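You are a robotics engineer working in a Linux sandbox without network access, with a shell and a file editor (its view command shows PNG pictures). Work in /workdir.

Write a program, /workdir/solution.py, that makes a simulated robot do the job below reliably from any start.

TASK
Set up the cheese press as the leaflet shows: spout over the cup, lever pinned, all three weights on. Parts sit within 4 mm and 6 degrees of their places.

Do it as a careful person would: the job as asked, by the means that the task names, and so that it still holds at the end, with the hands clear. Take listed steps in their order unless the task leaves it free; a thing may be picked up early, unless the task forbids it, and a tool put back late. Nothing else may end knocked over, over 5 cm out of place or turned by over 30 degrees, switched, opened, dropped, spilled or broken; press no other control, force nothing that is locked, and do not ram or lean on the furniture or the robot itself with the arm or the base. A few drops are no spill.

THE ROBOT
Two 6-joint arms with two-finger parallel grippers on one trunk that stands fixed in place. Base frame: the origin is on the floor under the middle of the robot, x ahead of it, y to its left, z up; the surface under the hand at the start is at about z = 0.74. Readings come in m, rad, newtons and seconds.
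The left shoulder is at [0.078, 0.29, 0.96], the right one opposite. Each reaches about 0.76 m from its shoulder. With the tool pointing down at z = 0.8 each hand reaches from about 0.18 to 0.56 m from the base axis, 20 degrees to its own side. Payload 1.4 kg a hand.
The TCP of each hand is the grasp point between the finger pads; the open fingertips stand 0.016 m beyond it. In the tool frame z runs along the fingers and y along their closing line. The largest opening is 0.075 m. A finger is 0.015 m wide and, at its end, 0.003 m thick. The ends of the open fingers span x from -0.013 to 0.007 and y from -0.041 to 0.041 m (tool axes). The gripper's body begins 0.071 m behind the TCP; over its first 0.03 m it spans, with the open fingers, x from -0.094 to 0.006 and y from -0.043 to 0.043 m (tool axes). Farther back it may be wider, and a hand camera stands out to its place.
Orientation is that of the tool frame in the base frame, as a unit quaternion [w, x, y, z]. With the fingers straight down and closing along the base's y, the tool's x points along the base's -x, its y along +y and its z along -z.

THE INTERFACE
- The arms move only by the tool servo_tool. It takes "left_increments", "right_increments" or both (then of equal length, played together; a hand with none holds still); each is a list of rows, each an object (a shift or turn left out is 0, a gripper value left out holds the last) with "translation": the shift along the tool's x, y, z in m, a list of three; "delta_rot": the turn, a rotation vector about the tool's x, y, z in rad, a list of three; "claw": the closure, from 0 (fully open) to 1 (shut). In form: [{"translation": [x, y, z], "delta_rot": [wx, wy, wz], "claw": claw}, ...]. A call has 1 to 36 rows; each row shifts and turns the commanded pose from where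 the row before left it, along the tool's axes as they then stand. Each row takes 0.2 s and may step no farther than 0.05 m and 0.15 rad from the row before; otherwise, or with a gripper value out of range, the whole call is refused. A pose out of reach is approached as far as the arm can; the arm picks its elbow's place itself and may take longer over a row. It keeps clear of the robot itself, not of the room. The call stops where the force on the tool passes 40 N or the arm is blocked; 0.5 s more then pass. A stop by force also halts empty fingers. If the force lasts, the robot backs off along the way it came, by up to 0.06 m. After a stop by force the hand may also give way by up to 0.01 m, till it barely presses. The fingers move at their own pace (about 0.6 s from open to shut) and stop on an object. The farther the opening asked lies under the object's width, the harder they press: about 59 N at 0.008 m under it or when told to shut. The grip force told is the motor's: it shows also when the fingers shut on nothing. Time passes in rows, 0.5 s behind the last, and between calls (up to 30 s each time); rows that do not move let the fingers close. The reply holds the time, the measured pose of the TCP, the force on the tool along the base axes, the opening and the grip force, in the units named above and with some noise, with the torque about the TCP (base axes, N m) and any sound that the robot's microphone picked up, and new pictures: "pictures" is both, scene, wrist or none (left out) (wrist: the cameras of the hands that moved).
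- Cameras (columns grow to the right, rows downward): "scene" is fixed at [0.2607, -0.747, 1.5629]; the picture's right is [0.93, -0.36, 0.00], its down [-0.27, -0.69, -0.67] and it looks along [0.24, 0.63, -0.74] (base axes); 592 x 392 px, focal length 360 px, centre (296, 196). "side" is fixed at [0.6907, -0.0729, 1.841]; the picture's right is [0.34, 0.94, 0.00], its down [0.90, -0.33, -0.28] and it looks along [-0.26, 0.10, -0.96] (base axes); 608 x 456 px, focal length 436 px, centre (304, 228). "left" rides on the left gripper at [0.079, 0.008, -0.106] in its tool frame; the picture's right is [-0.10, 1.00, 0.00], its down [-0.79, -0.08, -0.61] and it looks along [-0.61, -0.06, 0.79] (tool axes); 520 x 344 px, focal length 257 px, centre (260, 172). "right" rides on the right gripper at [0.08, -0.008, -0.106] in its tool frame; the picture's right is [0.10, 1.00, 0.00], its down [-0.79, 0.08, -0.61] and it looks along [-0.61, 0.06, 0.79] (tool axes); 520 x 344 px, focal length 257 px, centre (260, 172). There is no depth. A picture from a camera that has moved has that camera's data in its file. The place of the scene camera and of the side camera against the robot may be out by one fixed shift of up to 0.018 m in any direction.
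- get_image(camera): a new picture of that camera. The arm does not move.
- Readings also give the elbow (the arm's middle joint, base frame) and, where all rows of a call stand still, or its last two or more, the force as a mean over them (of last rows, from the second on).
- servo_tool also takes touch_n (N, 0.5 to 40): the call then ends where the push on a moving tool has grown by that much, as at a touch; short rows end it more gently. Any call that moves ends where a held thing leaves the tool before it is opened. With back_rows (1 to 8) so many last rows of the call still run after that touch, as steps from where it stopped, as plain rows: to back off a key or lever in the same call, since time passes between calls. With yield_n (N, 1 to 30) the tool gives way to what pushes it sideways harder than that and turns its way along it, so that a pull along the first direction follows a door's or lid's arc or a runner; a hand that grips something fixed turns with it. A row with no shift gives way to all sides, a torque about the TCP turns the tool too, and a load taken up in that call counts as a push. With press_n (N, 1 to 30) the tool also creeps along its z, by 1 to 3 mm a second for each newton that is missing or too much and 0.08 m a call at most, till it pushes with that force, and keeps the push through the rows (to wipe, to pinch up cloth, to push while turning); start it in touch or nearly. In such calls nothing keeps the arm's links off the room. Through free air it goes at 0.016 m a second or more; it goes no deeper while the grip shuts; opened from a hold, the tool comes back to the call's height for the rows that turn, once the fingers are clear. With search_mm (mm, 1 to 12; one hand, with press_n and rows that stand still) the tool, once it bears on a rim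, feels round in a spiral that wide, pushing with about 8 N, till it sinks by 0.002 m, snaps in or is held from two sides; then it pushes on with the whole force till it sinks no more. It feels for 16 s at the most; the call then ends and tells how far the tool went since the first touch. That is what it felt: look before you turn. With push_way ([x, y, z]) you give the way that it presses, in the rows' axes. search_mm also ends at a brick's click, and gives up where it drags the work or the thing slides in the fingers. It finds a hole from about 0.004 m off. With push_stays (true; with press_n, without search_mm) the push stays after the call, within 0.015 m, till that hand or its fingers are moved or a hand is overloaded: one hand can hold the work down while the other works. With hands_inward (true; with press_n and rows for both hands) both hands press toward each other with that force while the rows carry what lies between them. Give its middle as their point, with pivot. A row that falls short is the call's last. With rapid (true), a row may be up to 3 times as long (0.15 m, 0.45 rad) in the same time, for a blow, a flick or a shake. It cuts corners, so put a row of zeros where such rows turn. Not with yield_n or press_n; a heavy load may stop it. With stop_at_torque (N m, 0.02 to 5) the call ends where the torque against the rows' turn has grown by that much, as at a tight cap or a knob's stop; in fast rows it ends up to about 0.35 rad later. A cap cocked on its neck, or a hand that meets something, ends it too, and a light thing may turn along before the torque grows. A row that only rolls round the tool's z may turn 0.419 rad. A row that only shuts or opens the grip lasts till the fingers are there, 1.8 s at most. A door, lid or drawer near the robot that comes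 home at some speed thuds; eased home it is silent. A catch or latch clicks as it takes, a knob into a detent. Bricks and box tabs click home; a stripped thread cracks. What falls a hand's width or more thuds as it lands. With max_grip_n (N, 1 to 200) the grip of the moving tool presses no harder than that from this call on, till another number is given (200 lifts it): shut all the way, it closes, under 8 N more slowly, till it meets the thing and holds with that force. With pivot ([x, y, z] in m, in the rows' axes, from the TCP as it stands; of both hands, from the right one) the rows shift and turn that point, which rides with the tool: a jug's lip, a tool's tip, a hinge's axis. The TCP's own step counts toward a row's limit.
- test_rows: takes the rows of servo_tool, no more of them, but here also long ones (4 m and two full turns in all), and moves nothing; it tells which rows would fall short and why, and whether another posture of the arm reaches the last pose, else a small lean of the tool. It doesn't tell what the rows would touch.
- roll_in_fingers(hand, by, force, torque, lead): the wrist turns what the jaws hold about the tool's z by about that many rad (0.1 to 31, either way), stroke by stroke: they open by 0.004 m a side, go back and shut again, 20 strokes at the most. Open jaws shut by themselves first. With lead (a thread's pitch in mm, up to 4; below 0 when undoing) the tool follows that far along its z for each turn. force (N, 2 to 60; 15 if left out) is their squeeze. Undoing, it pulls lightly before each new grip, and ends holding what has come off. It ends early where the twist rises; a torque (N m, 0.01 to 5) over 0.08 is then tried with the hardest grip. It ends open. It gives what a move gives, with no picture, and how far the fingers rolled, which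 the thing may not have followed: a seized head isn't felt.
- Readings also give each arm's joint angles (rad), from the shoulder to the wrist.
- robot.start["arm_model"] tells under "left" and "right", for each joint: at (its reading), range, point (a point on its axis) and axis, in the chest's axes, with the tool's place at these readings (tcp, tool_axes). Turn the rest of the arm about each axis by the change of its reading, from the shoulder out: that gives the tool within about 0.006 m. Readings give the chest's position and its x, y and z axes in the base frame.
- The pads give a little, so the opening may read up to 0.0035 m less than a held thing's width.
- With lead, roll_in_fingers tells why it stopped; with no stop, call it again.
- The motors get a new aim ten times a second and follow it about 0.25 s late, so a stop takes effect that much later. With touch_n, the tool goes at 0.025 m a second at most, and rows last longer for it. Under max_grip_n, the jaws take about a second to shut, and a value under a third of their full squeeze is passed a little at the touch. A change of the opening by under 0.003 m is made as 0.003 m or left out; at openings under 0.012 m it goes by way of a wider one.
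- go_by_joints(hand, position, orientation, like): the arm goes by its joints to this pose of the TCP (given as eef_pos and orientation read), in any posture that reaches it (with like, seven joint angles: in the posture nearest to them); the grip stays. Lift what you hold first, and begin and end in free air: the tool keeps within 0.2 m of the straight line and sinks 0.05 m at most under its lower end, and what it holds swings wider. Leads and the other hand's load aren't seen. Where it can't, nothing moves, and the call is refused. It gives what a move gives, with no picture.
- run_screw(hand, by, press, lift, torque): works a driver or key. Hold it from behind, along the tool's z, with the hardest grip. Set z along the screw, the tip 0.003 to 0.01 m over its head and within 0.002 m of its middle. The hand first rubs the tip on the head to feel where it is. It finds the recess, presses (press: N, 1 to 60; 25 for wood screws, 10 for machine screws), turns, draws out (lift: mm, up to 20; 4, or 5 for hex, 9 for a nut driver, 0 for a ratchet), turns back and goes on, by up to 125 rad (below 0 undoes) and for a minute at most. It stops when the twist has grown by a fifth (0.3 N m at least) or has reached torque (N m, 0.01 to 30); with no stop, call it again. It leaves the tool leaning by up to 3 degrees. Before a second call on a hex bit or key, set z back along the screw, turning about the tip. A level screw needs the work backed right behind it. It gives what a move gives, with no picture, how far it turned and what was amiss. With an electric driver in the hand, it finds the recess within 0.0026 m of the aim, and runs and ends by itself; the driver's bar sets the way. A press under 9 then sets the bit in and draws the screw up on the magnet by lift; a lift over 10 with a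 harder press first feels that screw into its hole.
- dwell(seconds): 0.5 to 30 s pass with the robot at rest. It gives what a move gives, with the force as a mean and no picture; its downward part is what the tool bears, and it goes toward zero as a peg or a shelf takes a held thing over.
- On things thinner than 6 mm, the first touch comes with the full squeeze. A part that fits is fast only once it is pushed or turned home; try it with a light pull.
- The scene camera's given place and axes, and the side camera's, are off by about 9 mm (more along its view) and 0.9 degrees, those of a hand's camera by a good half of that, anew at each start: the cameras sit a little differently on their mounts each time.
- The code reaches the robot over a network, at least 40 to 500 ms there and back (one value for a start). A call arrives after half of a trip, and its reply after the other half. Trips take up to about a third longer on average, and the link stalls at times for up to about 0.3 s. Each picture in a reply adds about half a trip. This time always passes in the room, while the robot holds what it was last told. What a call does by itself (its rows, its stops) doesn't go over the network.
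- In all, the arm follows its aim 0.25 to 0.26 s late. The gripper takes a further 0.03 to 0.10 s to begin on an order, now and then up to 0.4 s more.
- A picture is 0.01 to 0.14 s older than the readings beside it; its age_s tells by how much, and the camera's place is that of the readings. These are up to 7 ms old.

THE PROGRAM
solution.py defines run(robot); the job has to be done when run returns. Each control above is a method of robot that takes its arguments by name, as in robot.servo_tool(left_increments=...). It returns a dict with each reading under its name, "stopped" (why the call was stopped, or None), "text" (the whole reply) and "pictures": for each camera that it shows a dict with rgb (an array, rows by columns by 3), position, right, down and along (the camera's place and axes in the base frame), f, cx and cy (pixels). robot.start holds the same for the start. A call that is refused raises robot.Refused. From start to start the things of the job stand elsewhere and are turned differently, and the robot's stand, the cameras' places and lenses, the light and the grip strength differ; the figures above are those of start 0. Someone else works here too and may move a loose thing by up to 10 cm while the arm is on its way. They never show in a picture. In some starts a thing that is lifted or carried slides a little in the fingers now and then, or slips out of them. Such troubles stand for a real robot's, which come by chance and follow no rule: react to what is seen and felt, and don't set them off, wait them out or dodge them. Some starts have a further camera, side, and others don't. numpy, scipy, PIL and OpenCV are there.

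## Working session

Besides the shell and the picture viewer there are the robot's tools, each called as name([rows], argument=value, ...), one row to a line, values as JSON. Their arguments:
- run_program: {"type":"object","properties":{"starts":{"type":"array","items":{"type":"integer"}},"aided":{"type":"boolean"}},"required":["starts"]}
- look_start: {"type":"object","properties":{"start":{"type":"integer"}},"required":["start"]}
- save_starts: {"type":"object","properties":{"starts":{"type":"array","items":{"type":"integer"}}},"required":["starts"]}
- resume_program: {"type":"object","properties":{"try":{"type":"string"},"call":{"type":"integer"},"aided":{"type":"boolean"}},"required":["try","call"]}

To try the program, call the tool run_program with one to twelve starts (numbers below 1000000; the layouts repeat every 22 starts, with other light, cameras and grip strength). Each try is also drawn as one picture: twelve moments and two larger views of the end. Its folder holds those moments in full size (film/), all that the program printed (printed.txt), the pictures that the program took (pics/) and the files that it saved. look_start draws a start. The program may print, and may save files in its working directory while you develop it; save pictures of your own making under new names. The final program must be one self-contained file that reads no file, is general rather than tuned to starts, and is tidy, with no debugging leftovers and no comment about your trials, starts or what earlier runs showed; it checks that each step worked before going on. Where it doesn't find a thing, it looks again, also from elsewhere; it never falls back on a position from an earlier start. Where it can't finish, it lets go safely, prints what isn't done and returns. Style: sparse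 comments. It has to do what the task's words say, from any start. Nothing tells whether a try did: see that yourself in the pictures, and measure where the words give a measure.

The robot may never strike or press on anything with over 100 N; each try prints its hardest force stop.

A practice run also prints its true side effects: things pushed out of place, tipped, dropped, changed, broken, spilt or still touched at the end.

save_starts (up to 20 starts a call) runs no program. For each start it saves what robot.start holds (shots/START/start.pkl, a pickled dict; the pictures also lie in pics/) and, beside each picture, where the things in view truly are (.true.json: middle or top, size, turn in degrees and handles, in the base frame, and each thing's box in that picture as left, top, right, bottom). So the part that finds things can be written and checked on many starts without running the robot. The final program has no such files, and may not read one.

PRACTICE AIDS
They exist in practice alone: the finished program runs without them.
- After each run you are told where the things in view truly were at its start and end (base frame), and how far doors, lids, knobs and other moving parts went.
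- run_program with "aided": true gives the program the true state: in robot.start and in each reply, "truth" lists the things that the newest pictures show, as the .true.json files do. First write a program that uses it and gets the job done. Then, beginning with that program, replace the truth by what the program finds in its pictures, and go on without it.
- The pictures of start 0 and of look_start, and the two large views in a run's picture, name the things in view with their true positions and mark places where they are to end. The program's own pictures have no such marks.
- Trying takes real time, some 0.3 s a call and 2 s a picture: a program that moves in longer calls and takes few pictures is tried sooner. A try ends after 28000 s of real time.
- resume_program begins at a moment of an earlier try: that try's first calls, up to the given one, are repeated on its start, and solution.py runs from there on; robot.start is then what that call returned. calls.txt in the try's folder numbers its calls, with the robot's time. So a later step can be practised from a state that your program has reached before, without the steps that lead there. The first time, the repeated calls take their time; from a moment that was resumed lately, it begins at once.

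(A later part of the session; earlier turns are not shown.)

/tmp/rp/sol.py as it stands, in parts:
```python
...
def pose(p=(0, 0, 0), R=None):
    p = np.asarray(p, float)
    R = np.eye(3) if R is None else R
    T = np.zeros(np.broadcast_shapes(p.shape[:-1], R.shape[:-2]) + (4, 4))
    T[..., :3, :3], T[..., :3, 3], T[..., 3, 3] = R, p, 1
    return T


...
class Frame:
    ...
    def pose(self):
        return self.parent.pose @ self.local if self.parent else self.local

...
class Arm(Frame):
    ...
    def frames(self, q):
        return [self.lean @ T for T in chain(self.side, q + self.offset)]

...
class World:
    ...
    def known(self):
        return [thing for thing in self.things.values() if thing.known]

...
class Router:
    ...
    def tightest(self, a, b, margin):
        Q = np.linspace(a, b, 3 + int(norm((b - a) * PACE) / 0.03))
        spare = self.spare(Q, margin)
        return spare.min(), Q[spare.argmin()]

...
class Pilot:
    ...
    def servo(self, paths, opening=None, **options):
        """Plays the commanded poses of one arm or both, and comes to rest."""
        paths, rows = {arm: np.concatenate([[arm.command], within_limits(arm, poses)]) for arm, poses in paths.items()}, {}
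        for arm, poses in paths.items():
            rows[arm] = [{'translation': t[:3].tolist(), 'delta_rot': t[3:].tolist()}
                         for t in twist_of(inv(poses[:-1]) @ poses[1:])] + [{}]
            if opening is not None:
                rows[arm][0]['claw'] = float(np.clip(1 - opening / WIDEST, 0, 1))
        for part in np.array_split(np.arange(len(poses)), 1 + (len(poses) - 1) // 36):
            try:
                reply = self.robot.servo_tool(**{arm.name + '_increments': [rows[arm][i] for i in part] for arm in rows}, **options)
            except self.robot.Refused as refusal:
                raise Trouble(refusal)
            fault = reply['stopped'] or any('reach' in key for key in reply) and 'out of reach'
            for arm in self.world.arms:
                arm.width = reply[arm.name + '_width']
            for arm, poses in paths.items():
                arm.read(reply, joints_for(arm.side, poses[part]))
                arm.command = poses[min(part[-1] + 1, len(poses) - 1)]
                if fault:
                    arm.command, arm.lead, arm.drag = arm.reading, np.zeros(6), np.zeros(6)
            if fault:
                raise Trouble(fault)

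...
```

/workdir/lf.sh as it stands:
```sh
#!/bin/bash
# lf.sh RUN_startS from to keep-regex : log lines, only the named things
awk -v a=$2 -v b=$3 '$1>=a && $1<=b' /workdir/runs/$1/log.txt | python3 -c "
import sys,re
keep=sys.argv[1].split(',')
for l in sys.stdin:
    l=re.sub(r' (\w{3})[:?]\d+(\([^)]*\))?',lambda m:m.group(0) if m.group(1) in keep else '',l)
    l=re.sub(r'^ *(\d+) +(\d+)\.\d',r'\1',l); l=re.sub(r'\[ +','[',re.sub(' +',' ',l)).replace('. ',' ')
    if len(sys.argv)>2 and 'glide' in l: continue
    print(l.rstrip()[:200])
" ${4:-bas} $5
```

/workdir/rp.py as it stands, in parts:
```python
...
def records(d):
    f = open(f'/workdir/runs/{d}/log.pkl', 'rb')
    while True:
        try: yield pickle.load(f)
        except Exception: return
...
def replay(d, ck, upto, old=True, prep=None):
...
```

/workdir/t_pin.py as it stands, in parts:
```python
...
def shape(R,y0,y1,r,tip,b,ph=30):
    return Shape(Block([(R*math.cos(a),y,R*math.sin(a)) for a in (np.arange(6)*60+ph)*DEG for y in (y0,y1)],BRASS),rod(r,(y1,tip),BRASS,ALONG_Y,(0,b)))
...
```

```bash
cd /workdir; cat src/h_plan.py src/d_body.py; cat rp.py t_x.py
```

```text
# ------------------------------------------------------------ planning grips

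X, Y, Z = np.eye(3)
STANDOFF = 0.055
DEEP, MIDDLE, TIP = (-2, 0, 0), (-1, 0, 6), (1.5, 0, 9.5)

# point between the pads, closing line, width, spots on the pad that may meet the point, cost
PINCHES = {
    'cup': [((0, 0, 23), X, 52.7, [DEEP, MIDDLE], 0), ((0, 0, 10), X, 51.2, [MIDDLE], 2)],
    'pan': [((*(59.15 * way[:2]), 12.5), way, 3.5, [(-4, 0, 8), TIP], 0) for way in rot(2, np.arange(24) * 15 * DEG)[:, :3, 0]]
    + [((0, -80, 6.5), X, 20, [TIP], 3)],
    'mold': [((42.8, 0, z), X, 5, [(-4, 0, 8), TIP], cost) for z, cost in ((47, 0), (50, 0.2))]
    + [((40, 0, 29.4), Z, 58.8, [DEEP], 3)],
    'follower': [((0, 0, 23), X, 31.8, [MIDDLE, TIP], 0), ((30, 0, 5.9), Z, 11.8, [MIDDLE], 3)],
    'post': [((0, 0, z), way, width, [DEEP], cost) for z, cost in ((55, 0.2), (78, 0), (100, 0.1))
             for way, width in ((X, 34), (Y, 46))] + [
        ((0, 0, z), way, width, [DEEP], cost) for z, cost in ((134, 0.6), (165, 1.5)) for way, width in ((X, 22), (Y, 34))],
    'bar': [((x, 0, 11), Y, 52, [MIDDLE, TIP], x / 90) for x in (0, 25, 55)]
    + [((45, y, 9), Z, 18, [MIDDLE], 0) for y in (-13, 13)] + [((110, 0, 11), X, 16.2, [TIP], 2)],
    'plunger': [((0, 0, z), way, width, [DEEP], cost) for z, cost in ((56, 0), (62, 0.1), (68, 0.4))
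                for way, width in ((X, 22), (Y, 34))]
    + [((0, 0, 25), way, 20, [DEEP, MIDDLE], 1) for way in (X, Y)],
    'lever': [((x, 0, z), Y, 14, spots, abs(x) / 90 + cost) for x in (-90, -45, 0, 45, 90)
              for z, spots, cost in ((11, [MIDDLE, TIP], 0), (15, [TIP], 0.8))]
    + [((x, 0, 10), Z, 20, [MIDDLE, TIP], abs(x) / 200) for x in (-101, -11, 85)],
    'pin': [((0, -23, 0), X, 20, [MIDDLE, TIP], 0), ((0, -23, 1.5), X, 20, [TIP], 0.2), ((0, 12, 0), X, 7.8, [TIP], 2.5)],
    'spindle': [((0, 0, z), X, 8.6, [DEEP, MIDDLE, TIP], cost) for z, cost in ((38, 0.1), (50, 0), (68, 0.5))]
    + [((0, 0, 8), X, 7.6, [MIDDLE, TIP], 2), ((0, 0, 20.5), X, 40, [MIDDLE], 2.5)],
    'weight': [((0, 0, z), X, 52, [MIDDLE, TIP], cost) for z, cost in ((8, 0), (10.5, 0.2), (12.5, 1.2))]
    + [((17, 0, 7.5), Z, 15, [MIDDLE], 1)],
}
Grips = namedtuple('Grips', 'poses widths costs')
SKEWABLE = {'post': 2, 'plunger': 2, 'lever': 0}  # the axis about which closing fingers may turn it square
Berth = namedtuple('Berth', 'cost grip width opening way held')
Move = namedtuple('Move', 'cost arm first kind at berth second', defaults=(None,))


def some(rows, index):
    return type(rows)(*(column[index] for column in rows))


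@functools.lru_cache(None)
def grips_for(thing):
    """Poses of the tool, in a thing's frame, in which the fingers fit round it."""
    rows = []
    for point, way, width, spots, cost in PINCHES[thing.kind]:
        across = unit(np.cross(way, Z)) if abs(way[2]) < 0.5 else X
        at = pose(np.array(point) * MM, np.c_[across, way, np.cross(across, way)])
        for (rank, spot), flip, angle in itertools.product(enumerate(spots), (0, math.pi), np.arange(24) * 15 * DEG):
            rows.append((at @ rot(1, angle) @ rot(2, flip) @ inv(shift(*spot)), width * MM, cost + 0.15 * rank))
    grips = Grips(*map(np.array, zip(*rows)))
    shut, parted = (gaps_to(thing.shape, EYE, hand_beads(grips.poses, grips.widths + more), HAND[:, 3])
                    for more in (0, 14 * MM))
    grips = some(grips._replace(costs=grips.costs + np.maximum(-shut / MM - 0.5, 0) * 0.3), (shut > -2.5 * MM) & (parted > MM))
    twins = cdist((thing.turns[len(thing.turns) // 2] @ grips.poses).reshape(-1, 16), grips.poses.reshape(-1, 16))
    return some(grips, ~np.tril(twins < 1e-6, -1).any(1))


def strain(Q):
    room = slack(Q)
    return np.where(room > 0.05, 2 * np.maximum(1 - room / 0.35, 0) ** 2 + 0.03 * ((Q[..., 4] - HALF) ** 2 + Q[..., 5] ** 2), np.inf)


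def crowding(gaps, least=2.5 * MM):
    cost = 2 * np.maximum(1 - gaps / (13 * MM), 0) ** 2 + 2 * np.maximum(least - gaps, 0) / MM
    return np.where(gaps > least - 3 * MM, cost, np.inf)


def berths(arm, thing, T, grips, carry, askew=False, room=None):
    """For each grip, the best way to take or leave a thing at the pose T, from which it moves by carry."""
    room, count = room or Room(arm, [thing], arm.world.other(arm).home), len(grips.costs)
    angles = np.array((0, -14, 14, -27, 27) if askew and thing.kind in SKEWABLE else (0,)) * DEG
    centre = pose(thing.shape.middle)
    skews = centre @ rot(SKEWABLE.get(thing.kind, 2), np.repeat(angles, len(thing.turns))) @ inv(centre)
    held = np.tile(thing.turns, (len(angles), 1, 1))[:, None] @ grips.poses
    G, extra = skews[:, None] @ held, 9 * np.repeat(angles, len(thing.turns)) ** 2 + 0.5 * (turn_of(skews) > 0.1)
    Q = arm.solve(pose(np.outer((0, 0.3, 0.65, 1), carry))[:, None, None] @ T @ G)
    cost = strain(Q).max(0) + extra[:, None]
    ok = np.isfinite(cost)
    cost[ok] += crowding(room.clearance(Q[0][ok], np.broadcast_to(grips.widths, ok.shape)[ok] + 12 * MM))
    turn = np.argsort(cost, axis=0)[:3 if count > 5 else 8]
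    turn, index = (a[np.isfinite(cost[turn, np.arange(count)])] for a in np.broadcast_arrays(turn, np.arange(count)))
    best = Berth(np.full(count, np.inf), grips.poses.copy(), grips.widths, np.zeros(count), np.zeros((count, 3)),
                 grips.poses.copy())
    if not len(index):
        return best
    G, held, Q, widths = G[turn, index], held[turn, index], Q[:, turn, index], grips.widths[index]
    cost = strain(Q).max(0) + extra[turn] + 0.5 * crowding(room.clearance(Q, widths).min(0))
    for way, more in itertools.product((-G[:, :3, 2], np.tile(T[2, :3], (len(G), 1))), (32 * MM, 15 * MM)):
        path, opening = pose(np.multiply.outer((0, 0.22, 0.5, 1), way) * STANDOFF) @ G, np.minimum(widths + more, WIDEST)
        own = gaps_to(thing.shape, EYE, hand_beads(path, opening), HAND[:, 3]).min(0)
        Q = arm.solve(T @ path)
        Q[:, (own < -2 * MM) | np.isinf(cost)] = np.nan
        total = (cost + 0.4 * crowding(own, MM) + crowding(room.clearance(Q, opening).min(0))
                 + 0.5 * strain(Q).max(0) + 0.2 * (more < 0.02))
        for i in np.flatnonzero(np.isfinite(total)):
            if total[i] < best.cost[index[i]]:
                for column, values in zip(best, (total, G, widths, opening, way, held)):
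                    column[index[i]] = values[i]
    return best


def cheapest(grips, costs, most):
    """The best grips, each with its whole cost, and their numbers."""
    index = np.argsort(grips.costs + costs)[:most]
    index = index[np.isfinite(costs[index])]
    return some(grips._replace(costs=grips.costs + costs), index), index


def relays(thing, givers, takers):
    """Ways to put a thing down on the table, so that it can be taken again in a better grip."""
    rests, world = resting_poses(thing.shape), thing.world
    rest = rests[np.argmax(np.abs(rests[:, 2, 2]) < 0.9 if thing.kind == 'spindle' else rests[:, 2, 2])]
    turns = thing.turns
    x, y, yaw = grid(np.arange(0.26, 0.56, 0.04), np.arange(-0.44, 0.45, 0.04),
                     np.arange(0, 360, 20 if len(turns) < 24 or thing.kind == 'spindle' else 360) * DEG).T
    spots = pose(np.c_[x, y, 0 * x + TABLE]) @ rot(2, yaw) @ rest
    spots[:, :2, 3] -= apply(spots, thing.shape.centre[None])[:, 0, :2] - np.c_[x, y]
    P = apply(spots, thing.shape.skin[:40])
    gaps = clearances(thing, P)
    across, behind = apply(inv(world.base.pose), spots[:, :3, 3]).T[:2]
    index = np.flatnonzero((gaps > 0.02) & (world.top.beyond(P).max(1) < -0.02) & ((behind < -0.1) | (np.abs(across - 0.05) > 0.26)))
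    index = world.random.permutation(index)[:500]
    spots, total, sides = spots[index], 0.5 * np.maximum(1 - gaps[index] / FAR, 0), []
    parties = [(givers, shift(z=3)), (takers, EYE)][:1 + bool(takers)]
    for options, up in parties:
        sides.append([])
        for arm, grips in options.items():
            above = (hand_beads(up @ rest @ turns[:, None] @ grips.poses, grips.widths)[..., 2] - HAND[:, 3]).min(-1) > 0
            index = np.flatnonzero(above.any(0))[:10]
            if len(index):
                turn, k = np.nonzero(above[:, index])
                cost = strain(arm.solve(spots[:, None] @ turns[turn] @ grips.poses[index[k]])) + grips.costs[index[k]]
                sides[-1].append((arm, index, cost.min(1)))
        total = total + np.min([cost for _, _, cost in sides[-1]] + [np.full(len(spots), np.inf)], axis=0)
    for _ in range(7):
        if not np.isfinite(total).any():
            return
        i, found = total.argmin(), []
        total += 1.0 * (norm(spots[:, :3, 3] - spots[i, :3, 3], axis=1) < 0.07)
        for (options, up), side in zip(parties, sides):
            arm, index, _ = min(side, key=lambda option: option[2][i])
            grips = some(options[arm], index)
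            fits = berths(arm, thing, up @ spots[i], grips, 0.04 * UP)
            k = np.argmin(grips.costs + fits.cost)
            found.append((grips.costs[k] + fits.cost[k], arm, index[k], some(fits, k)))
        yield Move(sum(option[0] for option in found), found[0][1], found[0][2], 'relay', spots[i], found[0][3])


def handovers(thing, giver, gives, takes):
    """Ways to pass a thing to the other hand; the berths are those of the giver and of the taker."""
    world, turns = thing.world, thing.turns[::1 + len(thing.turns) // 12]
    taker, random, few = world.other(giver), world.random, np.r_[0:2 * len(FINGER_BEADS):2, -len(HAND_BEADS):0]
    G = (turns[:, None] @ takes.poses).reshape(-1, 4, 4)
    widths, costs = np.tile(takes.widths, len(turns)), np.tile(takes.costs, len(turns))
    opening, steps = np.minimum(widths + 30 * MM, WIDEST), pose(np.outer((0, -0.5, -1), Z) * STANDOFF)[:, None]
    given = np.minimum(gives.widths + 24 * MM, WIDEST)
    path = hand_beads(G @ steps, opening)
    costs = costs + crowding(gaps_to(thing.shape, EYE, path, HAND[:, 3]).min(0), MM) / 3
    pairs = np.array([crowding(gaps_between(path[:, :, few], HAND[few, 3], hand_beads(T @ steps[:, 0], width)[:, few].reshape(-1, 3),
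                                            np.tile(HAND[few, 3], 3)).min(0) / 1.7 - 6 * MM) + cost + costs
                      for T, width, cost in zip(gives.poses, given, gives.costs)])
    i, j = np.unravel_index(np.argsort(pairs, axis=None)[:60], pairs.shape)
    n = 2500
    tools = pose(random.uniform((0.3, -0.15, 0.86), (0.55, 0.15, 1.1), (n, 3))) @ heading(
        *random.uniform((-40, 10, -115), (90, 105, 115), (n, 3)).T * np.c_[[taker.side, 1, 1]])
    tools = tools[slack(taker.solve(tools)) > 0.25][:900]
    at = tools[:, None] @ inv(G[j])
    total = pairs[i, j] + strain(taker.solve(tools))[:, None] + strain(giver.solve(at @ gives.poses[i]))
    total += (1 - at[..., 2, 2]) * (1 if thing.kind == 'mold' else 0.15)
    total += (4 * (tools[:, 2, 3] - 0.95) + (world.top.beyond(tools[:, :3, 3]) > -0.08))[:, None]
    rooms = [Room(arm, [thing], world.other(arm).home) for arm in (giver, taker)]
    for a, b in zip(*np.unravel_index(np.argsort(total + 0.3 * random.random(total.shape), axis=None)[:60], total.shape)):
        T, first, second = at[a, b], gives.poses[i[b]], G[j[b]]
        Q = [arm.solve(T @ grip @ steps[:, 0]) for arm, grip in ((giver, first), (taker, second))]
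        if np.isinf(total[a, b] + strain(np.array(Q)).max()):
            continue
        P = body_beads(giver.frames(Q[0]), given[i[b]]), body_beads(taker.frames(Q[1]), opening[j[b]])
        gaps = [room.clearance(q, WIDEST).min() for room, q in zip(rooms, Q)]
        gaps += [rooms[0].gaps(apply(T, thing.shape.probes), 0)]
        gaps += [gaps_to(thing.shape, T, p[:, :LINKS], RADII[:LINKS]).min() for p in P]
        gaps += [gaps_between(p[:, :LINKS], GIRTH[:LINKS], o[0], GIRTH).min() + 0.012 for p, o in (P, P[::-1])]
        yield Move(total[a, b] + crowding(min(gaps) / 2.7, 6 * MM), giver, i[b], 'handover', T,
                   Berth(0, first, gives.widths[i[b]], given[i[b]], -first[:3, 2], first),
                   Berth(0, second, widths[j[b]], opening[j[b]], -second[:3, 2], second))


def pickups(arm, thing, lift, room=None):
    """The grips in which an arm has a thing or can take it, and their berths."""
    if thing.holder:
        own = Grips(inv(thing.local)[None], np.array([arm.width]), np.zeros(1))
        return own, Berth(np.zeros(1), own.poses, own.widths, own.widths, Z[None], own.poses)
    return grips_for(thing), berths(arm, thing, thing.pose, grips_for(thing), lift, True, room)


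def plan(thing, goal, carry, lift, fitters, dislike=lambda tools: 0):
    """The best next move toward the goal, or None; its field 'first' is the berth at which to take the thing.

    Without fitters, the thing is only to be laid aside."""
    holder, moves, givers, firsts = thing.holder, [], {}, {}
    finals = {arm: berths(arm, thing, goal, grips_for(thing), carry) for arm in fitters}
    for arm in [holder] if holder else thing.world.arms:
        own, first = pickups(arm, thing, lift)
        first.cost[:] += dislike(thing.pose @ first.grip)
        givers[arm], numbers = cheapest(own, first.cost, 24)
        firsts[arm] = some(first, numbers)
        if arm in fitters:
            final = berths(arm, thing, goal, own, carry) if holder else finals[arm]
            cost = own.costs + first.cost + final.cost
            k = cost.argmin()
            moves.append(Move(cost[k], arm, some(first, k), 'fit', goal, some(final, k)))
    if all(move.cost > (6 if holder else 3.5) for move in moves):
        takers = {arm: cheapest(grips_for(thing), finals[arm].cost, 30)[0] for arm in fitters}
        more = [move._replace(cost=move.cost + 2) for move in relays(thing, givers, takers)]
        for arm in givers:
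            takes = takers.get(thing.world.other(arm))
            if takes and len(takes.costs) and len(givers[arm].costs):
                more += [move._replace(cost=move.cost + 3.5) for move in handovers(thing, arm, givers[arm], takes)]
        moves += [move._replace(first=some(firsts[move.arm], move.first)) for move in more]
    moves = [move for move in moves if np.isfinite(move.cost)]
    if moves:
        return min(moves, key=lambda move: move.cost)
    return plan(thing, goal, carry, lift, ()) if holder and fitters else None

# ------------------------------------------- the robot's own room, as spheres

def beads(a, b, radius, n):
    return np.c_[np.linspace(a, b, n), np.full(n, radius)] * MM


FINGER = Shape(Block([(7, 0, 15), (-8, 0, 13.5), (7, 2, 14), (8, 6.3, -15), (8, 0, -15), (-28, 0, -15)], BLACK),
               Block([(8, 6.3, -15), (8, 0, -15), (-28, 0, -15), (9.5, 19.5, -51), (9.5, 19.5, -71), (9.5, 0, -71),
                      (-66, 0, -71), (-66, 19.5, -71)], BLACK), box((-94, 9), (-36, 20), (-95, -70), BLACK))
FINGER_OUTLINE = np.array([(-40, 0, -35), (-7.9, 0, 13.2), (5.2, 0, 14.7), (6.9, 2.1, 13.4), (8, 6.3, -15.1),
                           (9.7, 19.5, -51.1)]) * MM
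FINGER_BEADS = np.concatenate([beads((front - r, r, z), (back + r, r, z), r, n) for z, r, front, back, n in [
    (14.5, 1.5, 6, -11, 5), (10.5, 2, 7.5, -13, 5), (5.5, 2.5, 7.5, -14, 5), (0, 3, 7.5, -18, 5), (-6, 4, 8, -23, 5),
    (-13, 5, 8, -29, 5), (-22, 6.5, 9, -36, 5), (-32, 8, 9, -45, 5), (-44, 10.5, 10, -56, 4), (-58, 13, 10, -80, 5),
    (-78, 12, 10, -96, 5)]])
HAND_BEADS = np.concatenate([beads((-10, y, -86), (-78, y, -86), 21, 4) for y in (-28, 0, 28)] + [
    beads((-44, 0, -112), (-44, 0, -166), 42, 3), beads((10, 0, -122), (55, 0, -116), 15, 3),
    beads((82, -7, -109), (82, 7, -109), 19, 2)])
ARM_BEADS = [(1, beads((0, 0, 60), (0, 0, 264), 46, 5)), (2, beads((20, 0, 50), (245, 0, 60), 42, 6)),
             (3, beads((0, 0, -10), (35, 0, -74), 44, 3))]
SHELF = Shape(box((-110, 160), 435, (785, 880), DARK), rod(45, (0, 1700), DARK, shift(-40)))
HAND = np.r_[FINGER_BEADS, FINGER_BEADS * [1, -1, 1, 1], HAND_BEADS]
SPREADING = np.outer(np.repeat((0.5, -0.5, 0), (len(FINGER_BEADS), len(FINGER_BEADS), len(HAND_BEADS))), (0, 1, 0))
RADII = np.concatenate([b[:, 3] for _, b in ARM_BEADS] + [HAND[:, 3]])
LINKS, WIDEST = len(RADII) - len(HAND), 0.075
GIRTH = RADII + 0.016 * (np.arange(len(RADII)) < LINKS)  # as the robot's guard has the arms


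def hand_beads(T, width):
    return apply(T, HAND[:, :3] + np.multiply.outer(width, SPREADING))


def body_beads(frames, width):
    """Centres of the spheres of a whole arm; those of the links come first."""
    return np.concatenate([apply(frames[link], b[:, :3]) for link, b in ARM_BEADS] + [hand_beads(frames[6], width)], -2)


def finger_poses(T, width):
    return [T @ np.diag([1.0, side, 1, 1]) @ pose((0, width / 2, 0)) for side in (1, -1)]

"""replay(run, ck, upto, old=True): feeds a dev run's logged replies to the program again; gives (globals, job). Log: TMP/log.txt"""
import sys, os, glob, pickle, types, cv2, numpy as np
from PIL import Image
TMP = os.environ.get('RP', '/tmp/rp')
def records(d):
    f = open(f'/workdir/runs/{d}/log.pkl', 'rb')
    while True:
        try: yield pickle.load(f)
        except Exception: return
class End(SystemExit): pass
def replay(d, ck, upto, old=True, prep=None):
    pngs = sorted(p for p in glob.glob(f'/workdir/runs/{d}/pics/*.png') if '/000_' not in p)
    pngs.sort(key=lambda p: int(os.path.basename(p).split('_')[0]))
    calls, k = {}, 0
    for r in records(d):
        if r[1] == 'start': start = r[3]
        elif r[1] != 'look':
            calls[r[0]] = r[1:] + (k,); k += r[1] == 'get_image'
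    pngs = pngs[len(pngs) - k:]
    src = open(f'/workdir/runs/{d}/solution.py').read() if old else ''.join(open(f).read() for f in sorted(glob.glob('/workdir/src/*.py'))) + open('/workdir/dev/hooks.py').read()
    os.makedirs(TMP, exist_ok=True); os.chdir(TMP); open('sol.py', 'w').write(src)
    M = types.ModuleType('sol'); sys.modules['sol'] = M; g = M.__dict__; exec(compile(src, TMP + '/sol.py', 'exec'), g)
    class Robot:
        class Refused(Exception): pass
        def __getattr__(s, name):
            def call(**kw):
                n = g['_tap'].n + 1
                for key, rows in kw.items():
                    for i, row in enumerate(rows if key.endswith('increments') else ()):
                        if np.linalg.norm(row.get('translation', 0)) > .05 or np.linalg.norm(row.get('delta_rot', 0)) > .15: print('REFUSED', n, i, row); raise s.Refused('row')
                if n > upto or n not in calls or calls[n][0] != name or name == 'get_image' and calls[n][1] != kw:
                    s.pending = name, kw; print('replay ends before', n, name); raise End
                r = calls[n][2]
                if name == 'get_image': r = {**r, 'pictures': {c: {**p, 'rgb': np.array(Image.open(pngs[calls[n][3]]).convert('RGB'))} for c, p in r['pictures'].items()}}
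                return r
            return call
    robot = Robot(); robot.start, robot.calls = start, calls
    tap = g['Tap'](robot); g['LIMIT'] = 1e9
    if prep: prep(g)
    try:
        if ck:
            tap.n, job = g['_U'](open(glob.glob(f'/workdir/runs/{d}/ck_{ck}_*')[0], 'rb')).load()
            job.robot, job.views = tap, []
            for a in job.world.arms: a.__dict__.setdefault('drag', np.zeros(6)); a.__dict__.setdefault('barred', [])
            if job.world.things['cup'].fitted: g['Job'].clear_the_way = lambda j: None
        else:
            job = g['Job'](tap); job.survey()
        job.assemble()
    except End: pass
    except g['Trouble'] as e: print('Trouble', e)
    return g, job
if __name__ == '__main__':
    replay(sys.argv[1], int(sys.argv[2]), int(sys.argv[3]), len(sys.argv) < 5); os.system('cut -c1-200 ' + TMP + '/log.txt | tail -40')
import rp, numpy as np
np.set_printoptions(precision=3,suppress=True,linewidth=200)
paths=[]
def prep(g):
    servo=g['Pilot'].servo
    def s(j,p,*a,**k):
        if g['_tap'].n==236:
            arm=j.world.right; T=p[arm]; Q=g['joints_for'](1,T); fr=arm.frames(Q); pl=j.world.things['plunger']
            B=fr[6]@arm.held.local; P=g['apply'](B,arm.held.shape.probes)
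            for i in range(len(Q)):
                print(i+1,fr[6][i,:3,3],'bar',g['apply'](B[i],arm.held.shape.middle),'low %.3f'%P[i,:,2].min(),'gap bar %.3f'%g['gaps_to'](pl.shape,pl.pose,P[i],0,1),'hand %.3f'%g['gaps_to'](pl.shape,pl.pose,g['body_beads']([f[i] for f in fr],arm.width),g['RADII'],1))
        return servo(j,p,*a,**k)
    g['Pilot'].servo=s
g,j=rp.replay('018_start148',225,237,True,prep)
r=[r for r in rp.records('018_start148') if r[0]==237][0][3]
print(r['text'][:900])
```

```bash
cd /workdir; export OMP_NUM_THREADS=1 OPENBLAS_NUM_THREADS=1; cat > t_x.py <<'E'
import rp, numpy as np
np.set_printoptions(precision=3,suppress=True,linewidth=200)
def prep(g):
    servo=g['Pilot'].servo
    def s(j,p,*a,**k):
        if g['_tap'].n in (100,101):
            arm=list(p)[0]; T=np.array(p[arm]); Q=g['joints_for'](arm.side,T); fr=arm.frames(Q); pl=j.world.base
            print('call',g['_tap'].n+1,arm.name,'base',pl.pose[:3,3])
            for i in range(len(Q)):
                P=g['apply'](fr[6][i]@arm.held.local,arm.held.shape.probes) if arm.held else fr[6][i][None,:3,3]
                Bd=g['body_beads']([f[i] for f in fr],arm.width)
                gg=[g['gaps_to'](pl.shape,pl.pose,Bd[k:k+1],g['RADII'][k],1) for k in range(len(Bd))]
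                print(i+1,fr[6][i,:3,3],'low %.3f'%P[:,2].min(),'gap load %.3f'%g['gaps_to'](pl.shape,pl.pose,P,0,1),'hand %.3f bead %d/%d'%(min(gg),np.argmin(gg),len(gg)), Bd[np.argmin(gg)])
        return servo(j,p,*a,**k)
    g['Pilot'].servo=s
g,j=rp.replay('018_start141',90,103,True,prep)
for r in rp.records('018_start141'):
    if r[0] in (101,102,103) and r[1]=='servo_tool': print(r[0], r[3]['text'][:700])
E
python t_x.py; ./lf.sh 018_start141 98 106 bas | cut -c1-250; grep -n "^10[0-3]\b" runs/018_start141/calls.txt | cut -c1-200; ls runs/018_start141/film; cat runs/018_start141/printed.txt | tail -20 | cut -c1-300
```

```text
call 102 left base [0.5 0.1 0.7]
1 [0.7 0.3 0.9] low 0.804 gap load 0.122 hand 0.070 bead 140/142 [0.6 0.3 0.9]
2 [0.7 0.3 0.9] low 0.803 gap load 0.117 hand 0.070 bead 140/142 [0.6 0.3 0.9]
3 [0.7 0.3 0.9] low 0.803 gap load 0.111 hand 0.061 bead 140/142 [0.6 0.3 0.9]
4 [0.7 0.2 0.9] low 0.802 gap load 0.104 hand 0.048 bead 140/142 [0.6 0.3 0.9]
5 [0.7 0.2 0.9] low 0.802 gap load 0.094 hand 0.039 bead 140/142 [0.6 0.3 0.9]
6 [0.7 0.2 0.9] low 0.801 gap load 0.082 hand 0.027 bead 140/142 [0.6 0.2 0.9]
7 [0.7 0.2 0.9] low 0.800 gap load 0.069 hand 0.014 bead 140/142 [0.5 0.2 0.9]
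8 [0.7 0.2 0.9] low 0.799 gap load 0.054 hand -0.000 bead 140/142 [0.5 0.2 0.9]
9 [0.6 0.1 0.9] low 0.798 gap load 0.041 hand -0.017 bead 140/142 [0.5 0.2 0.9]
10 [0.6 0.1 0.9] low 0.797 gap load 0.024 hand -0.029 bead 140/142 [0.5 0.2 0.9]
11 [0.6 0.1 0.9] low 0.795 gap load 0.008 hand -0.030 bead 141/142 [0.5 0.2 0.9]
12 [0.6 0.1 0.9] low 0.793 gap load 0.006 hand -0.021 bead 141/142 [0.5 0.2 0.9]
13 [0.6 0.1 0.8] low 0.791 gap load 0.005 hand -0.003 bead 141/142 [0.5 0.2 0.9]
14 [0.6 0.1 0.8] low 0.789 gap load -0.001 hand 0.015 bead 139/142 [0.5 0.1 0.9]
15 [0.5 0.1 0.8] low 0.791 gap load 0.002 hand 0.023 bead 138/142 [0.4 0.1 0.9]
16 [0.5 0.1 0.9] low 0.803 gap load 0.013 hand 0.031 bead 130/142 [0.5 0.1 0.9]
17 [0.5 0.1 0.9] low 0.813 gap load 0.022 hand 0.034 bead 130/142 [0.5 0.1 0.9]
18 [0.5 0.1 0.9] low 0.822 gap load 0.030 hand 0.032 bead 130/142 [0.5 0.1 0.9]
19 [0.5 0.1 0.9] low 0.828 gap load 0.032 hand 0.029 bead 130/142 [0.5 0.1 1. ]
replay ends before 104 servo_tool
102 clock: 228.7
left_eef_pos: [0.4961, 0.084, 0.861]
left_orientation: [0.338, 0.272, 0.897, -0.082]
left_contact_force: [4.3, 1.1, -3.3]
left_ft_torque: [-0.17, 0.18, -0.19]
left_width: 0.0044
left_finger_force: 56.9
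left_joint angles: [0.452, 0.482, 0.0, 1.834, 0.117, 1.518, -0.117]
left_elbow: [0.188, 0.2381, 1.194]
right_eef_pos: [0.2885, -0.4389, 1.0312]
right_orientation: [0.086, 0.0, 0.996, 0.0]
right_contact_force: [2.0, -0.2, -0.1]
right_ft_torque: [-0.04, 0.0, 0.02]
right_width: 0.075
right_finger_force: 0.0
right_joint angles: [-0.518, 0.007, 0.0, 1.597, 1.386, 1.487, -0.511]
right_elbow: [0.079, -0.3109, 1.224]
left joints allow a turn about the tool's z of: [1.92, -2.094]
chest pos
98 glide l off [-0.3 -0.6 -0.7 -1.4 5 -2.4] lead [0.5 -1 2.9] F [-1.9 -0.2 0.6]
99 grip left 0.0 -> 4.4 mm 57 N
100 glide l off [-1.9 0 0.6 -1.7 15.2 5.4] lead [1.6 -1.5 3.5] F [5 0.2 -2.2]
101 look l bas?0(-1.4 -3.7 -0.7)
101 plan mold: fit cost 0.3 left (0.696 0.293 0.843) pitch 44
101 FIT mold left
102 travel left (0.489 0.077 0.868) pitch 44
103 look l bas?1(63.6 64.4 -0.7)
104 glide l off [2.7 7.3 5.1 9.9 -5.7 3 ] lead [-4.1 -13.1 2.3] F [1.9 4.2 1.1]
105 glide l off [2.5 3.1 2.5 5.5 -7.1 5.2] lead [-5.9 -15.3 0.5] F [5.7 3.7 -0.2]
106 look l bas?4(65.6 67.5 -0.7)
100:100 223.1 s servo_tool
101:101 223.2 s get_image
102:102 228.7 s servo_tool
103:103 228.8 s get_image
00_0s.png
01_31s.png
02_58s.png
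03_106s.png
04_165s.png
05_214s.png
06_276s.png
07_341s.png
08_434s.png
09_606s.png
10_752s.png
11_895s.png
Stopped: pin: the lever cannot be held
Not done: pin, spindle, weight 1, weight 2, weight 3
```

```bash
cd /workdir; export OMP_NUM_THREADS=1 OPENBLAS_NUM_THREADS=1; cat > t_x.py <<'E'
import rp, numpy as np
def prep(g):
    np.set_printoptions(precision=3,suppress=True,linewidth=200)
    R=g['Router']; rt=R.route
    def route(s):
        w=rt(s)
        if g['_tap'].n in (101,):
            np.set_printoptions(precision=3,suppress=True,linewidth=200)
            print('given',s.given,'ends',s.ends,'known',[t.name for t in s.arm.world.known()], s.arm.world.base.known)
            print(np.array(w))
            for a,b in zip([s.ends[0]]+w,w): print(s.tightest(a,b,0.016))
        return w
    R.route=route
g,j=rp.replay('018_start141',90,103,True,prep)
E
python t_x.py; grep -n "^9[0-9] \|^10[0-3] " runs/018_start141/log.txt | cut -c1-300
```

```text
given [-1.     0.012] ends [[-0.042  1.306  0.429  0.744  1.279 -0.342]
 [ 0.47   0.47   1.825  0.122  1.499 -0.103]] known ['base', 'leaflet', 'bar', 'mold', 'pan', 'follower', 'lever', 'rack', 'post', 'cup', 'weight 1', 'weight 2', 'weight 3', 'plunger', 'spindle', 'pin'] True
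[[ 0.427  0.693  1.645  0.082  1.47  -0.134]
 [ 0.47   0.47   1.825  0.122  1.499 -0.103]]
(np.float64(0.0015000000000000568), array([-0.042,  1.306,  0.429,  0.744,  1.279, -0.342]))
(np.float64(0.8908249741340576), array([ 0.456,  0.544,  1.765,  0.108,  1.489, -0.113]))
replay ends before 104 servo_tool
```

```bash
cd /workdir; cat src/a_geometry.py | sed -n 95,175p; cat src/c_world.py
```

```text
def grid(*axes):
    return np.stack(np.meshgrid(*axes, indexing='ij'), -1).reshape(-1, len(axes)).astype(float)


def between(A, B, n):
    """Poses on the straight way from A to B, without A."""
    return A @ nudge(np.outer(np.arange(1, n + 1) / n, twist_of(inv(A) @ B)))


# -------------------------------------------------------------- kinematics

HALF = math.pi / 2
LOW = np.array([-2.583, -1.536, 0.24, -1.536, 0.035, -2.059])
HIGH = np.array([3.019, 2.059, 3.054, 1.536, 3.107, 2.059])
UPPER, FORE, BEND, DROP = 0.264, math.hypot(0.245, 0.06), math.atan2(0.245, 0.06), 0.074
DOWN = rot(1, math.pi)
FLANGE = DOWN @ shift(44, 0, 166.3)


def heading(yaw, pitch, roll=0.0):
    """A tool pointing down, pitched forward and yawed, then rolled about its fingers; in degrees."""
    return rot(2, yaw * DEG) @ rot(1, -pitch * DEG) @ DOWN @ rot(2, roll * DEG)


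def chain(side, q):
    """The six link frames and the tool frame."""
    q = np.moveaxis(np.asarray(q, float), -1, 0)
    steps = [(shift(60, -300 * side, 960), rot(2, side * q[0])), (shift(20), rot(1, q[1])),
             (shift(z=264), rot(1, q[2] - HALF)), (shift(245, 0, 60), rot(1, q[3] - HALF)),
             (shift(z=-74), rot(0, -side * (q[4] - HALF))), (EYE, rot(2, -side * q[5]))]
    frames, T = [], EYE
    for offset, turn in steps:
        T = T @ offset @ turn
        frames.append(T)
    return frames + [T @ FLANGE]


def joints_for(side, T):
    """Inverse kinematics; toward a pose that is too far away, the arm is all but stretched."""
    W = T @ inv(FLANGE)
    w = W[..., :3, 3] - [0.06, -0.3 * side, 0.96]
    azimuth = np.arctan2(w[..., 1], w[..., 0])
    M = rot(2, -azimuth)[..., :3, :3] @ W[..., :3, :3]
    sway = np.arcsin(np.clip(-M[..., 1, 2], -1, 1))
    pitch = np.arctan2(M[..., 0, 2], M[..., 2, 2])
    roll = np.arctan2(M[..., 1, 0], M[..., 1, 1])
    r = np.hypot(w[..., 0], w[..., 1]) - 0.02 + DROP * np.sin(pitch)
    z = w[..., 2] + DROP * np.cos(pitch)
    k = np.clip((r * r + z * z - UPPER ** 2 - FORE ** 2) / (2 * UPPER * FORE), -0.99, 0.986)
    fold = np.arccos(k)
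    shoulder = np.arctan2(r, z) - np.arctan2(FORE * np.sin(fold), UPPER + FORE * k)
    elbow = fold - BEND + HALF
    return np.stack([side * azimuth, shoulder, elbow, pitch - shoulder - elbow + math.pi,
                     HALF - side * sway, -side * roll], -1)


def hinges(side):
    return zip((2, 1, 1, 1, 0, 2), (side, 1, 1, 1, -side, -side))


def jacobian(side, frames):
    """Twist of the tool, in its own frame, for each joint."""
    back = inv(frames[6])
    return np.stack([sign * adjoint(back @ T)[:, 3 + axis] for T, (axis, sign) in zip(frames, hinges(side))], 1)


def twisting(side, frames, force, point, link=6):
    """The torque that a force at a point of some link puts on each joint."""
    at = frames[link][..., :3, :] @ np.r_[point, 1]
    return np.stack([(j <= link) * sign * (np.cross(at - T[..., :3, 3], force) * T[..., :3, axis]).sum(-1)
                     for j, (T, (axis, sign)) in enumerate(zip(frames, hinges(side)))], -1)


def slack(q):
    """Distance from the nearest joint limit or singular posture."""
    room = np.minimum(q - LOW, HIGH - q) - [0, 0, 0.21, 0, 0.2, 0]
    ahead = UPPER * np.sin(q[..., 1]) - FORE * np.cos(q[..., 1] + q[..., 2] + BEND) + DROP * np.sin(q[..., 1:4].sum(-1))
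    return np.nan_to_num(np.minimum(room.min(-1), 5 * (ahead - 0.03)), nan=-1.0)


# ----------------------------- one Kalman filter over both arms and all things

def spread(mm, degrees):
    return np.diag(np.r_[np.broadcast_to(mm, 3) * MM, np.broadcast_to(degrees, 3) * DEG] ** 2)


class Frame:
    """A pose that rides on a parent frame; six states hold its error."""

    def __init__(self, world, local, cov, parent=None):
        self.world, self.local, self.parent = world, local, parent
        self.slot = world.reserve(cov)
        world.frames.append(self)

    @property
    def pose(self):
        return self.parent.pose @ self.local if self.parent else self.local

    def sway(self):
        """Twist of this frame for each state of the filter."""
        J = adjoint(inv(self.local)) @ self.parent.sway() if self.parent else np.zeros((6, len(self.world.cov)))
        J[:, self.slot] += np.eye(6)
        return J

    def sway_against(self, other):
        return self.sway() - adjoint(inv(self.pose) @ other.pose) @ other.sway() if other else self.sway()

    def doubt(self, other=None):
        J = self.sway_against(other)
        return J @ self.world.cov @ J.T

    def correct(self, step):
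        self.local = self.local @ nudge(step[self.slot])

    def remap(self, J):
        F = np.eye(J.shape[1])
        F[self.slot] = J
        self.world.cov = F @ self.world.cov @ F.T

    def loosen(self, cov, axes=None):
        """Allows for a motion, given along the axes of another pose."""
        if axes is not None:
            A = adjoint(inv(self.pose) @ axes)
            cov = A @ cov @ A.T
        self.world.cov[self.slot, self.slot] += cov

    def attach(self, parent):
        self.remap(self.sway_against(parent))
        self.local, self.parent = inv(parent.pose) @ self.pose if parent else self.pose, parent

    def reset(self, local, cov, parent=None):
        self.world.cov[self.slot] = self.world.cov[:, self.slot] = 0
        self.world.cov[self.slot, self.slot] = cov
        self.local, self.parent = local, parent


class Thing(Frame):
    def __init__(self, world, name, kind):
        super().__init__(world, EYE, spread(1, 1))
        self.name, self.kind, self.shape = name, kind, SHAPES[kind]
        self.known = self.fitted = False
        self.share = None
        self.turns = rot(1 if kind == 'pin' else 2, np.linspace(0, 2 * math.pi, SYMMETRY.get(kind, 1), endpoint=False))

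    @property
    def middle(self):
        return apply(self.pose, self.shape.middle)

    @property
    def holder(self):
        return self.parent if isinstance(self.parent, Arm) else None

    def unsettle(self, mm, degrees):
        self.loosen(spread(mm, degrees), pose(self.middle))


LINK_MASSES = [(1, (0, 0, 0.13), 1.3), (2, (0.12, 0, 0.055), 1.0), (3, (0.02, 0, -0.05), 0.85), (6, (-0.04, 0, -0.1), 0.6)]
PLAYING, PLAY = [0, 4], np.array([0.14, 0.09]) * DEG
STIFFNESS = np.array([80, 80, 80, 10, 10, 10])
FRICTION, TURNABOUT = np.array([2, 7, 3.5, 4, 6, 3]) * 1e-3, 0.003
DRIFT = spread(0.85, 0.14)


class Arm(Frame):
    """The true tool frame: joint offsets, backlash, sag, a shifted and leaning foot, and a drifting rest."""

    def __init__(self, world, name, start):
        super().__init__(world, EYE, DRIFT)
        self.name, self.side = name, 1 if name == 'right' else -1
        self.play, self.drag, self.held, self.q = np.zeros(2), np.zeros(6), None, None
        frames = chain(self.side, np.delete(start[name + '_joint angles'], 2))
        self.foot, self.rest = pose(frames[0][:3, 3]), self.torques(frames)
        self.errors = np.r_[np.zeros(6), PLAY * 0.75, 0.8e-3, 0.4e-3, 4e-3, 0, 0, 0, 0, -0.5 * DEG, 0]
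        L = np.diag(np.r_[np.array([0.5, 0.6, 0.9, 3.8, 2.2, 3.8]) * DEG, PLAY / 3, 0.4e-3, 1.2e-3, 3e-3,
                          [6 * MM] * 3, 0.3 * DEG, 0.5 * DEG, 0])
        L[11:14, :6] = -frames[6][:3, :3] @ jacobian(self.side, frames)[:3] @ L[:6, :6]
        self.error_slot = world.reserve(L @ L.T)
        self.read(start)
        self.command, self.lead, self.barred = self.reading, np.zeros(6), []
        self.home = joints_for(self.side, pose((0.29, -0.44 * self.side, 1.03)) @ heading(0, 10))
        picture = start['pictures'][name]
        axes = Rotation.from_matrix(np.c_[picture['right'], picture['down'], picture['along']]).as_matrix()
        mount = inv(chain(self.side, self.q)[6]) @ pose(picture['position'], axes)
        self.camera = Frame(world, mount, spread((3.5, 3.5, 6.5), 0.35), self)
        self.lens = picture['f'], np.array([picture['cx'], picture['cy']]) - 0.5, np.array(picture['rgb'].shape[1::-1])
        logs = np.log(cv2.blur(picture['rgb'], (7, 7))[::4, ::4].reshape(-1, 3) + 4.0)
        green = logs[:, 1] - np.maximum(logs[:, 0], logs[:, 2] + 0.1)
        self.table = np.median(logs[green > np.percentile(green, 85)], 0).astype(np.float32)

    def read(self, reply, passed=()):
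        q = np.delete(reply[self.name + '_joint angles'], 2)
        frames = chain(self.side, q)
        w, x, y, z = reply[self.name + '_orientation']
        told = pose(reply[self.name + '_eef_pos'], Rotation.from_quat([x, y, z, w]).as_matrix())
        trust = np.array([3.5] * 3 + [0.7] * 3)
        J = jacobian(self.side, frames) * trust[:, None]
        q = q + np.linalg.solve(J.T @ J + np.eye(6), J.T @ (trust * twist_of(inv(frames[6]) @ told)))
        for step in np.diff(passed, axis=0):
            self.drag = np.clip(self.drag + step / FRICTION, -1, 1)
        if self.q is not None:
            self.travel([np.where(np.abs(p - q) > 0.012, p, np.nan) for p in passed] + [q])
        self.q, self.width = q, reply[self.name + '_width']
        self.reading = chain(self.side, q)[6]
        self.refresh()

    def travel(self, path):
        last, length = self.q, 0.0
        for q in path:
            q = np.where(np.isnan(q), last, q)
            self.play = np.clip(self.play - (q - last)[PLAYING] / PLAY, -1, 1)
            last, length = q, length + norm(q - last)
        keep = math.exp(-length / 1.5)
        self.local = nudge(keep * twist_of(self.local))
        self.world.cov[self.slot] *= keep
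        self.world.cov[:, self.slot] *= keep
        self.loosen((1 - keep ** 2) * DRIFT + spread(0.12, 0.03))

    def load(self, frames):
        """The torques that bear the held thing."""
        if not self.held:
            return np.zeros(6)
        return twisting(self.side, frames, 9.81 * MASS[self.held.kind] * UP, apply(self.held.local, self.held.shape.centre))

    def torques(self, frames):
        """Gravity's torque on the three joints that bear most of it."""
        own = sum(twisting(self.side, frames, -9.81 * mass * UP, at, link) for link, at, mass in LINK_MASSES)
        return (own - self.load(frames))[1:4]

    def aim(self, q, force=np.zeros(3), point=np.zeros(3)):
        """The poses to command so that the soft joints come to the postures q, bear the load and push with a force."""
        frames, drags = chain(self.side, q), [self.drag]
        for step in np.diff(np.vstack([self.q, q]), axis=0):
            drags.append(np.clip(drags[-1] + step / TURNABOUT, -1, 1))
        torques = self.load(frames) + twisting(self.side, frames, force, point)
        return chain(self.side, q + torques / STIFFNESS + FRICTION * np.reshape(drags[1:], q.shape))[6]

    def refresh(self):
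        self.gains = np.eye(6, 11)
        self.gains[PLAYING, [6, 7]] = self.play
        self.gains[[1, 2, 3], [8, 9, 10]] = self.torques(chain(self.side, self.q)) - self.rest
        self.offset = self.gains @ self.errors[:11]
        self.lean = self.foot @ nudge(self.errors[11:]) @ inv(self.foot)
        self.links = self.frames(self.q)
        self.tool = self.links[6] @ self.local

    def frames(self, q):
        return [self.lean @ T for T in chain(self.side, q + self.offset)]

    def solve(self, T):
        """Joint readings at which the tool truly stands at T."""
        return joints_for(self.side, inv(self.lean) @ T @ inv(self.local)) - self.offset

    @property
    def emptied(self):
        return self.width < max(self.gripped - 6 * MM, self.gripped / 2)

    @property
    def parked(self):
        return np.abs(self.q - self.home).max() < 0.1

    @property
    def pose(self):
        return self.tool

    def sway(self):
        J = super().sway()
        J[:, self.error_slot] = np.c_[jacobian(self.side, self.links) @ self.gains, adjoint(inv(self.tool) @ self.foot)]
        return J

    def correct(self, step):
        super().correct(step)
        self.errors = self.errors + step[self.error_slot]
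        self.refresh()


MASS = {'cup': 0.02, 'pan': 0.08, 'mold': 0.14, 'follower': 0.05, 'post': 0.09, 'bar': 0.09, 'plunger': 0.02,
        'lever': 0.05, 'pin': 0.04, 'spindle': 0.04, 'weight': 0.2}
SYMMETRY = {'cup': 24, 'mold': 24, 'follower': 24, 'post': 2, 'bar': 2, 'plunger': 2, 'pin': 6, 'spindle': 24, 'weight': 24}
NAMES = ['base', 'leaflet', 'bar', 'mold', 'pan', 'follower', 'lever', 'rack', 'post', 'cup', 'weight 1', 'weight 2',
         'weight 3', 'plunger', 'spindle', 'pin']  # in the order of searching: what a thing may be mistaken for comes first


class World:
    def __init__(self, start):
        self.cov, self.frames = np.zeros((0, 0)), []
        self.left, self.right = self.arms = [Arm(self, name, start) for name in ('left', 'right')]
        self.things = {name: Thing(self, name, name.split()[0]) for name in NAMES}
        self.base = self.things['base']
        self.random, self.top = np.random.default_rng(0), None

    def reserve(self, cov):
        n = len(self.cov)
        self.cov = np.pad(self.cov, (0, len(cov)))
        self.cov[n:, n:] = cov
        return slice(n, len(self.cov))

    def known(self):
        return [thing for thing in self.things.values() if thing.known]

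    def other(self, arm):
        return self.left if arm is self.right else self.right

    def learn(self, frame, other, information, gradient):
        """Takes in a measurement of the frame's twist against another frame, or against the room."""
        def relative():
            return inv(other.pose) @ frame.pose if other else frame.pose

        before, total = relative(), np.zeros(len(self.cov))
        for _ in range(4):
            J = frame.sway_against(other)
            across = self.cov @ J.T
            gain = across @ np.linalg.inv(np.eye(6) + information @ J @ across)
            step = gain @ (gradient - information @ (twist_of(inv(before) @ relative()) - J @ total)) - total
            total += step
            for each in self.frames:
                each.correct(step)
            if np.abs(step).max() < 0.004:
                break
        self.cov = self.cov - gain @ information @ across.T
        self.cov = (self.cov + self.cov.T) / 2

    def assume(self, frame, other, T, cov):
        """Takes in that the frame stands at the pose T, as nearly as cov says in its own axes."""
        information = np.linalg.inv(cov)
        self.learn(frame, other, information, information @ twist_of(inv(frame.pose) @ T))
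```

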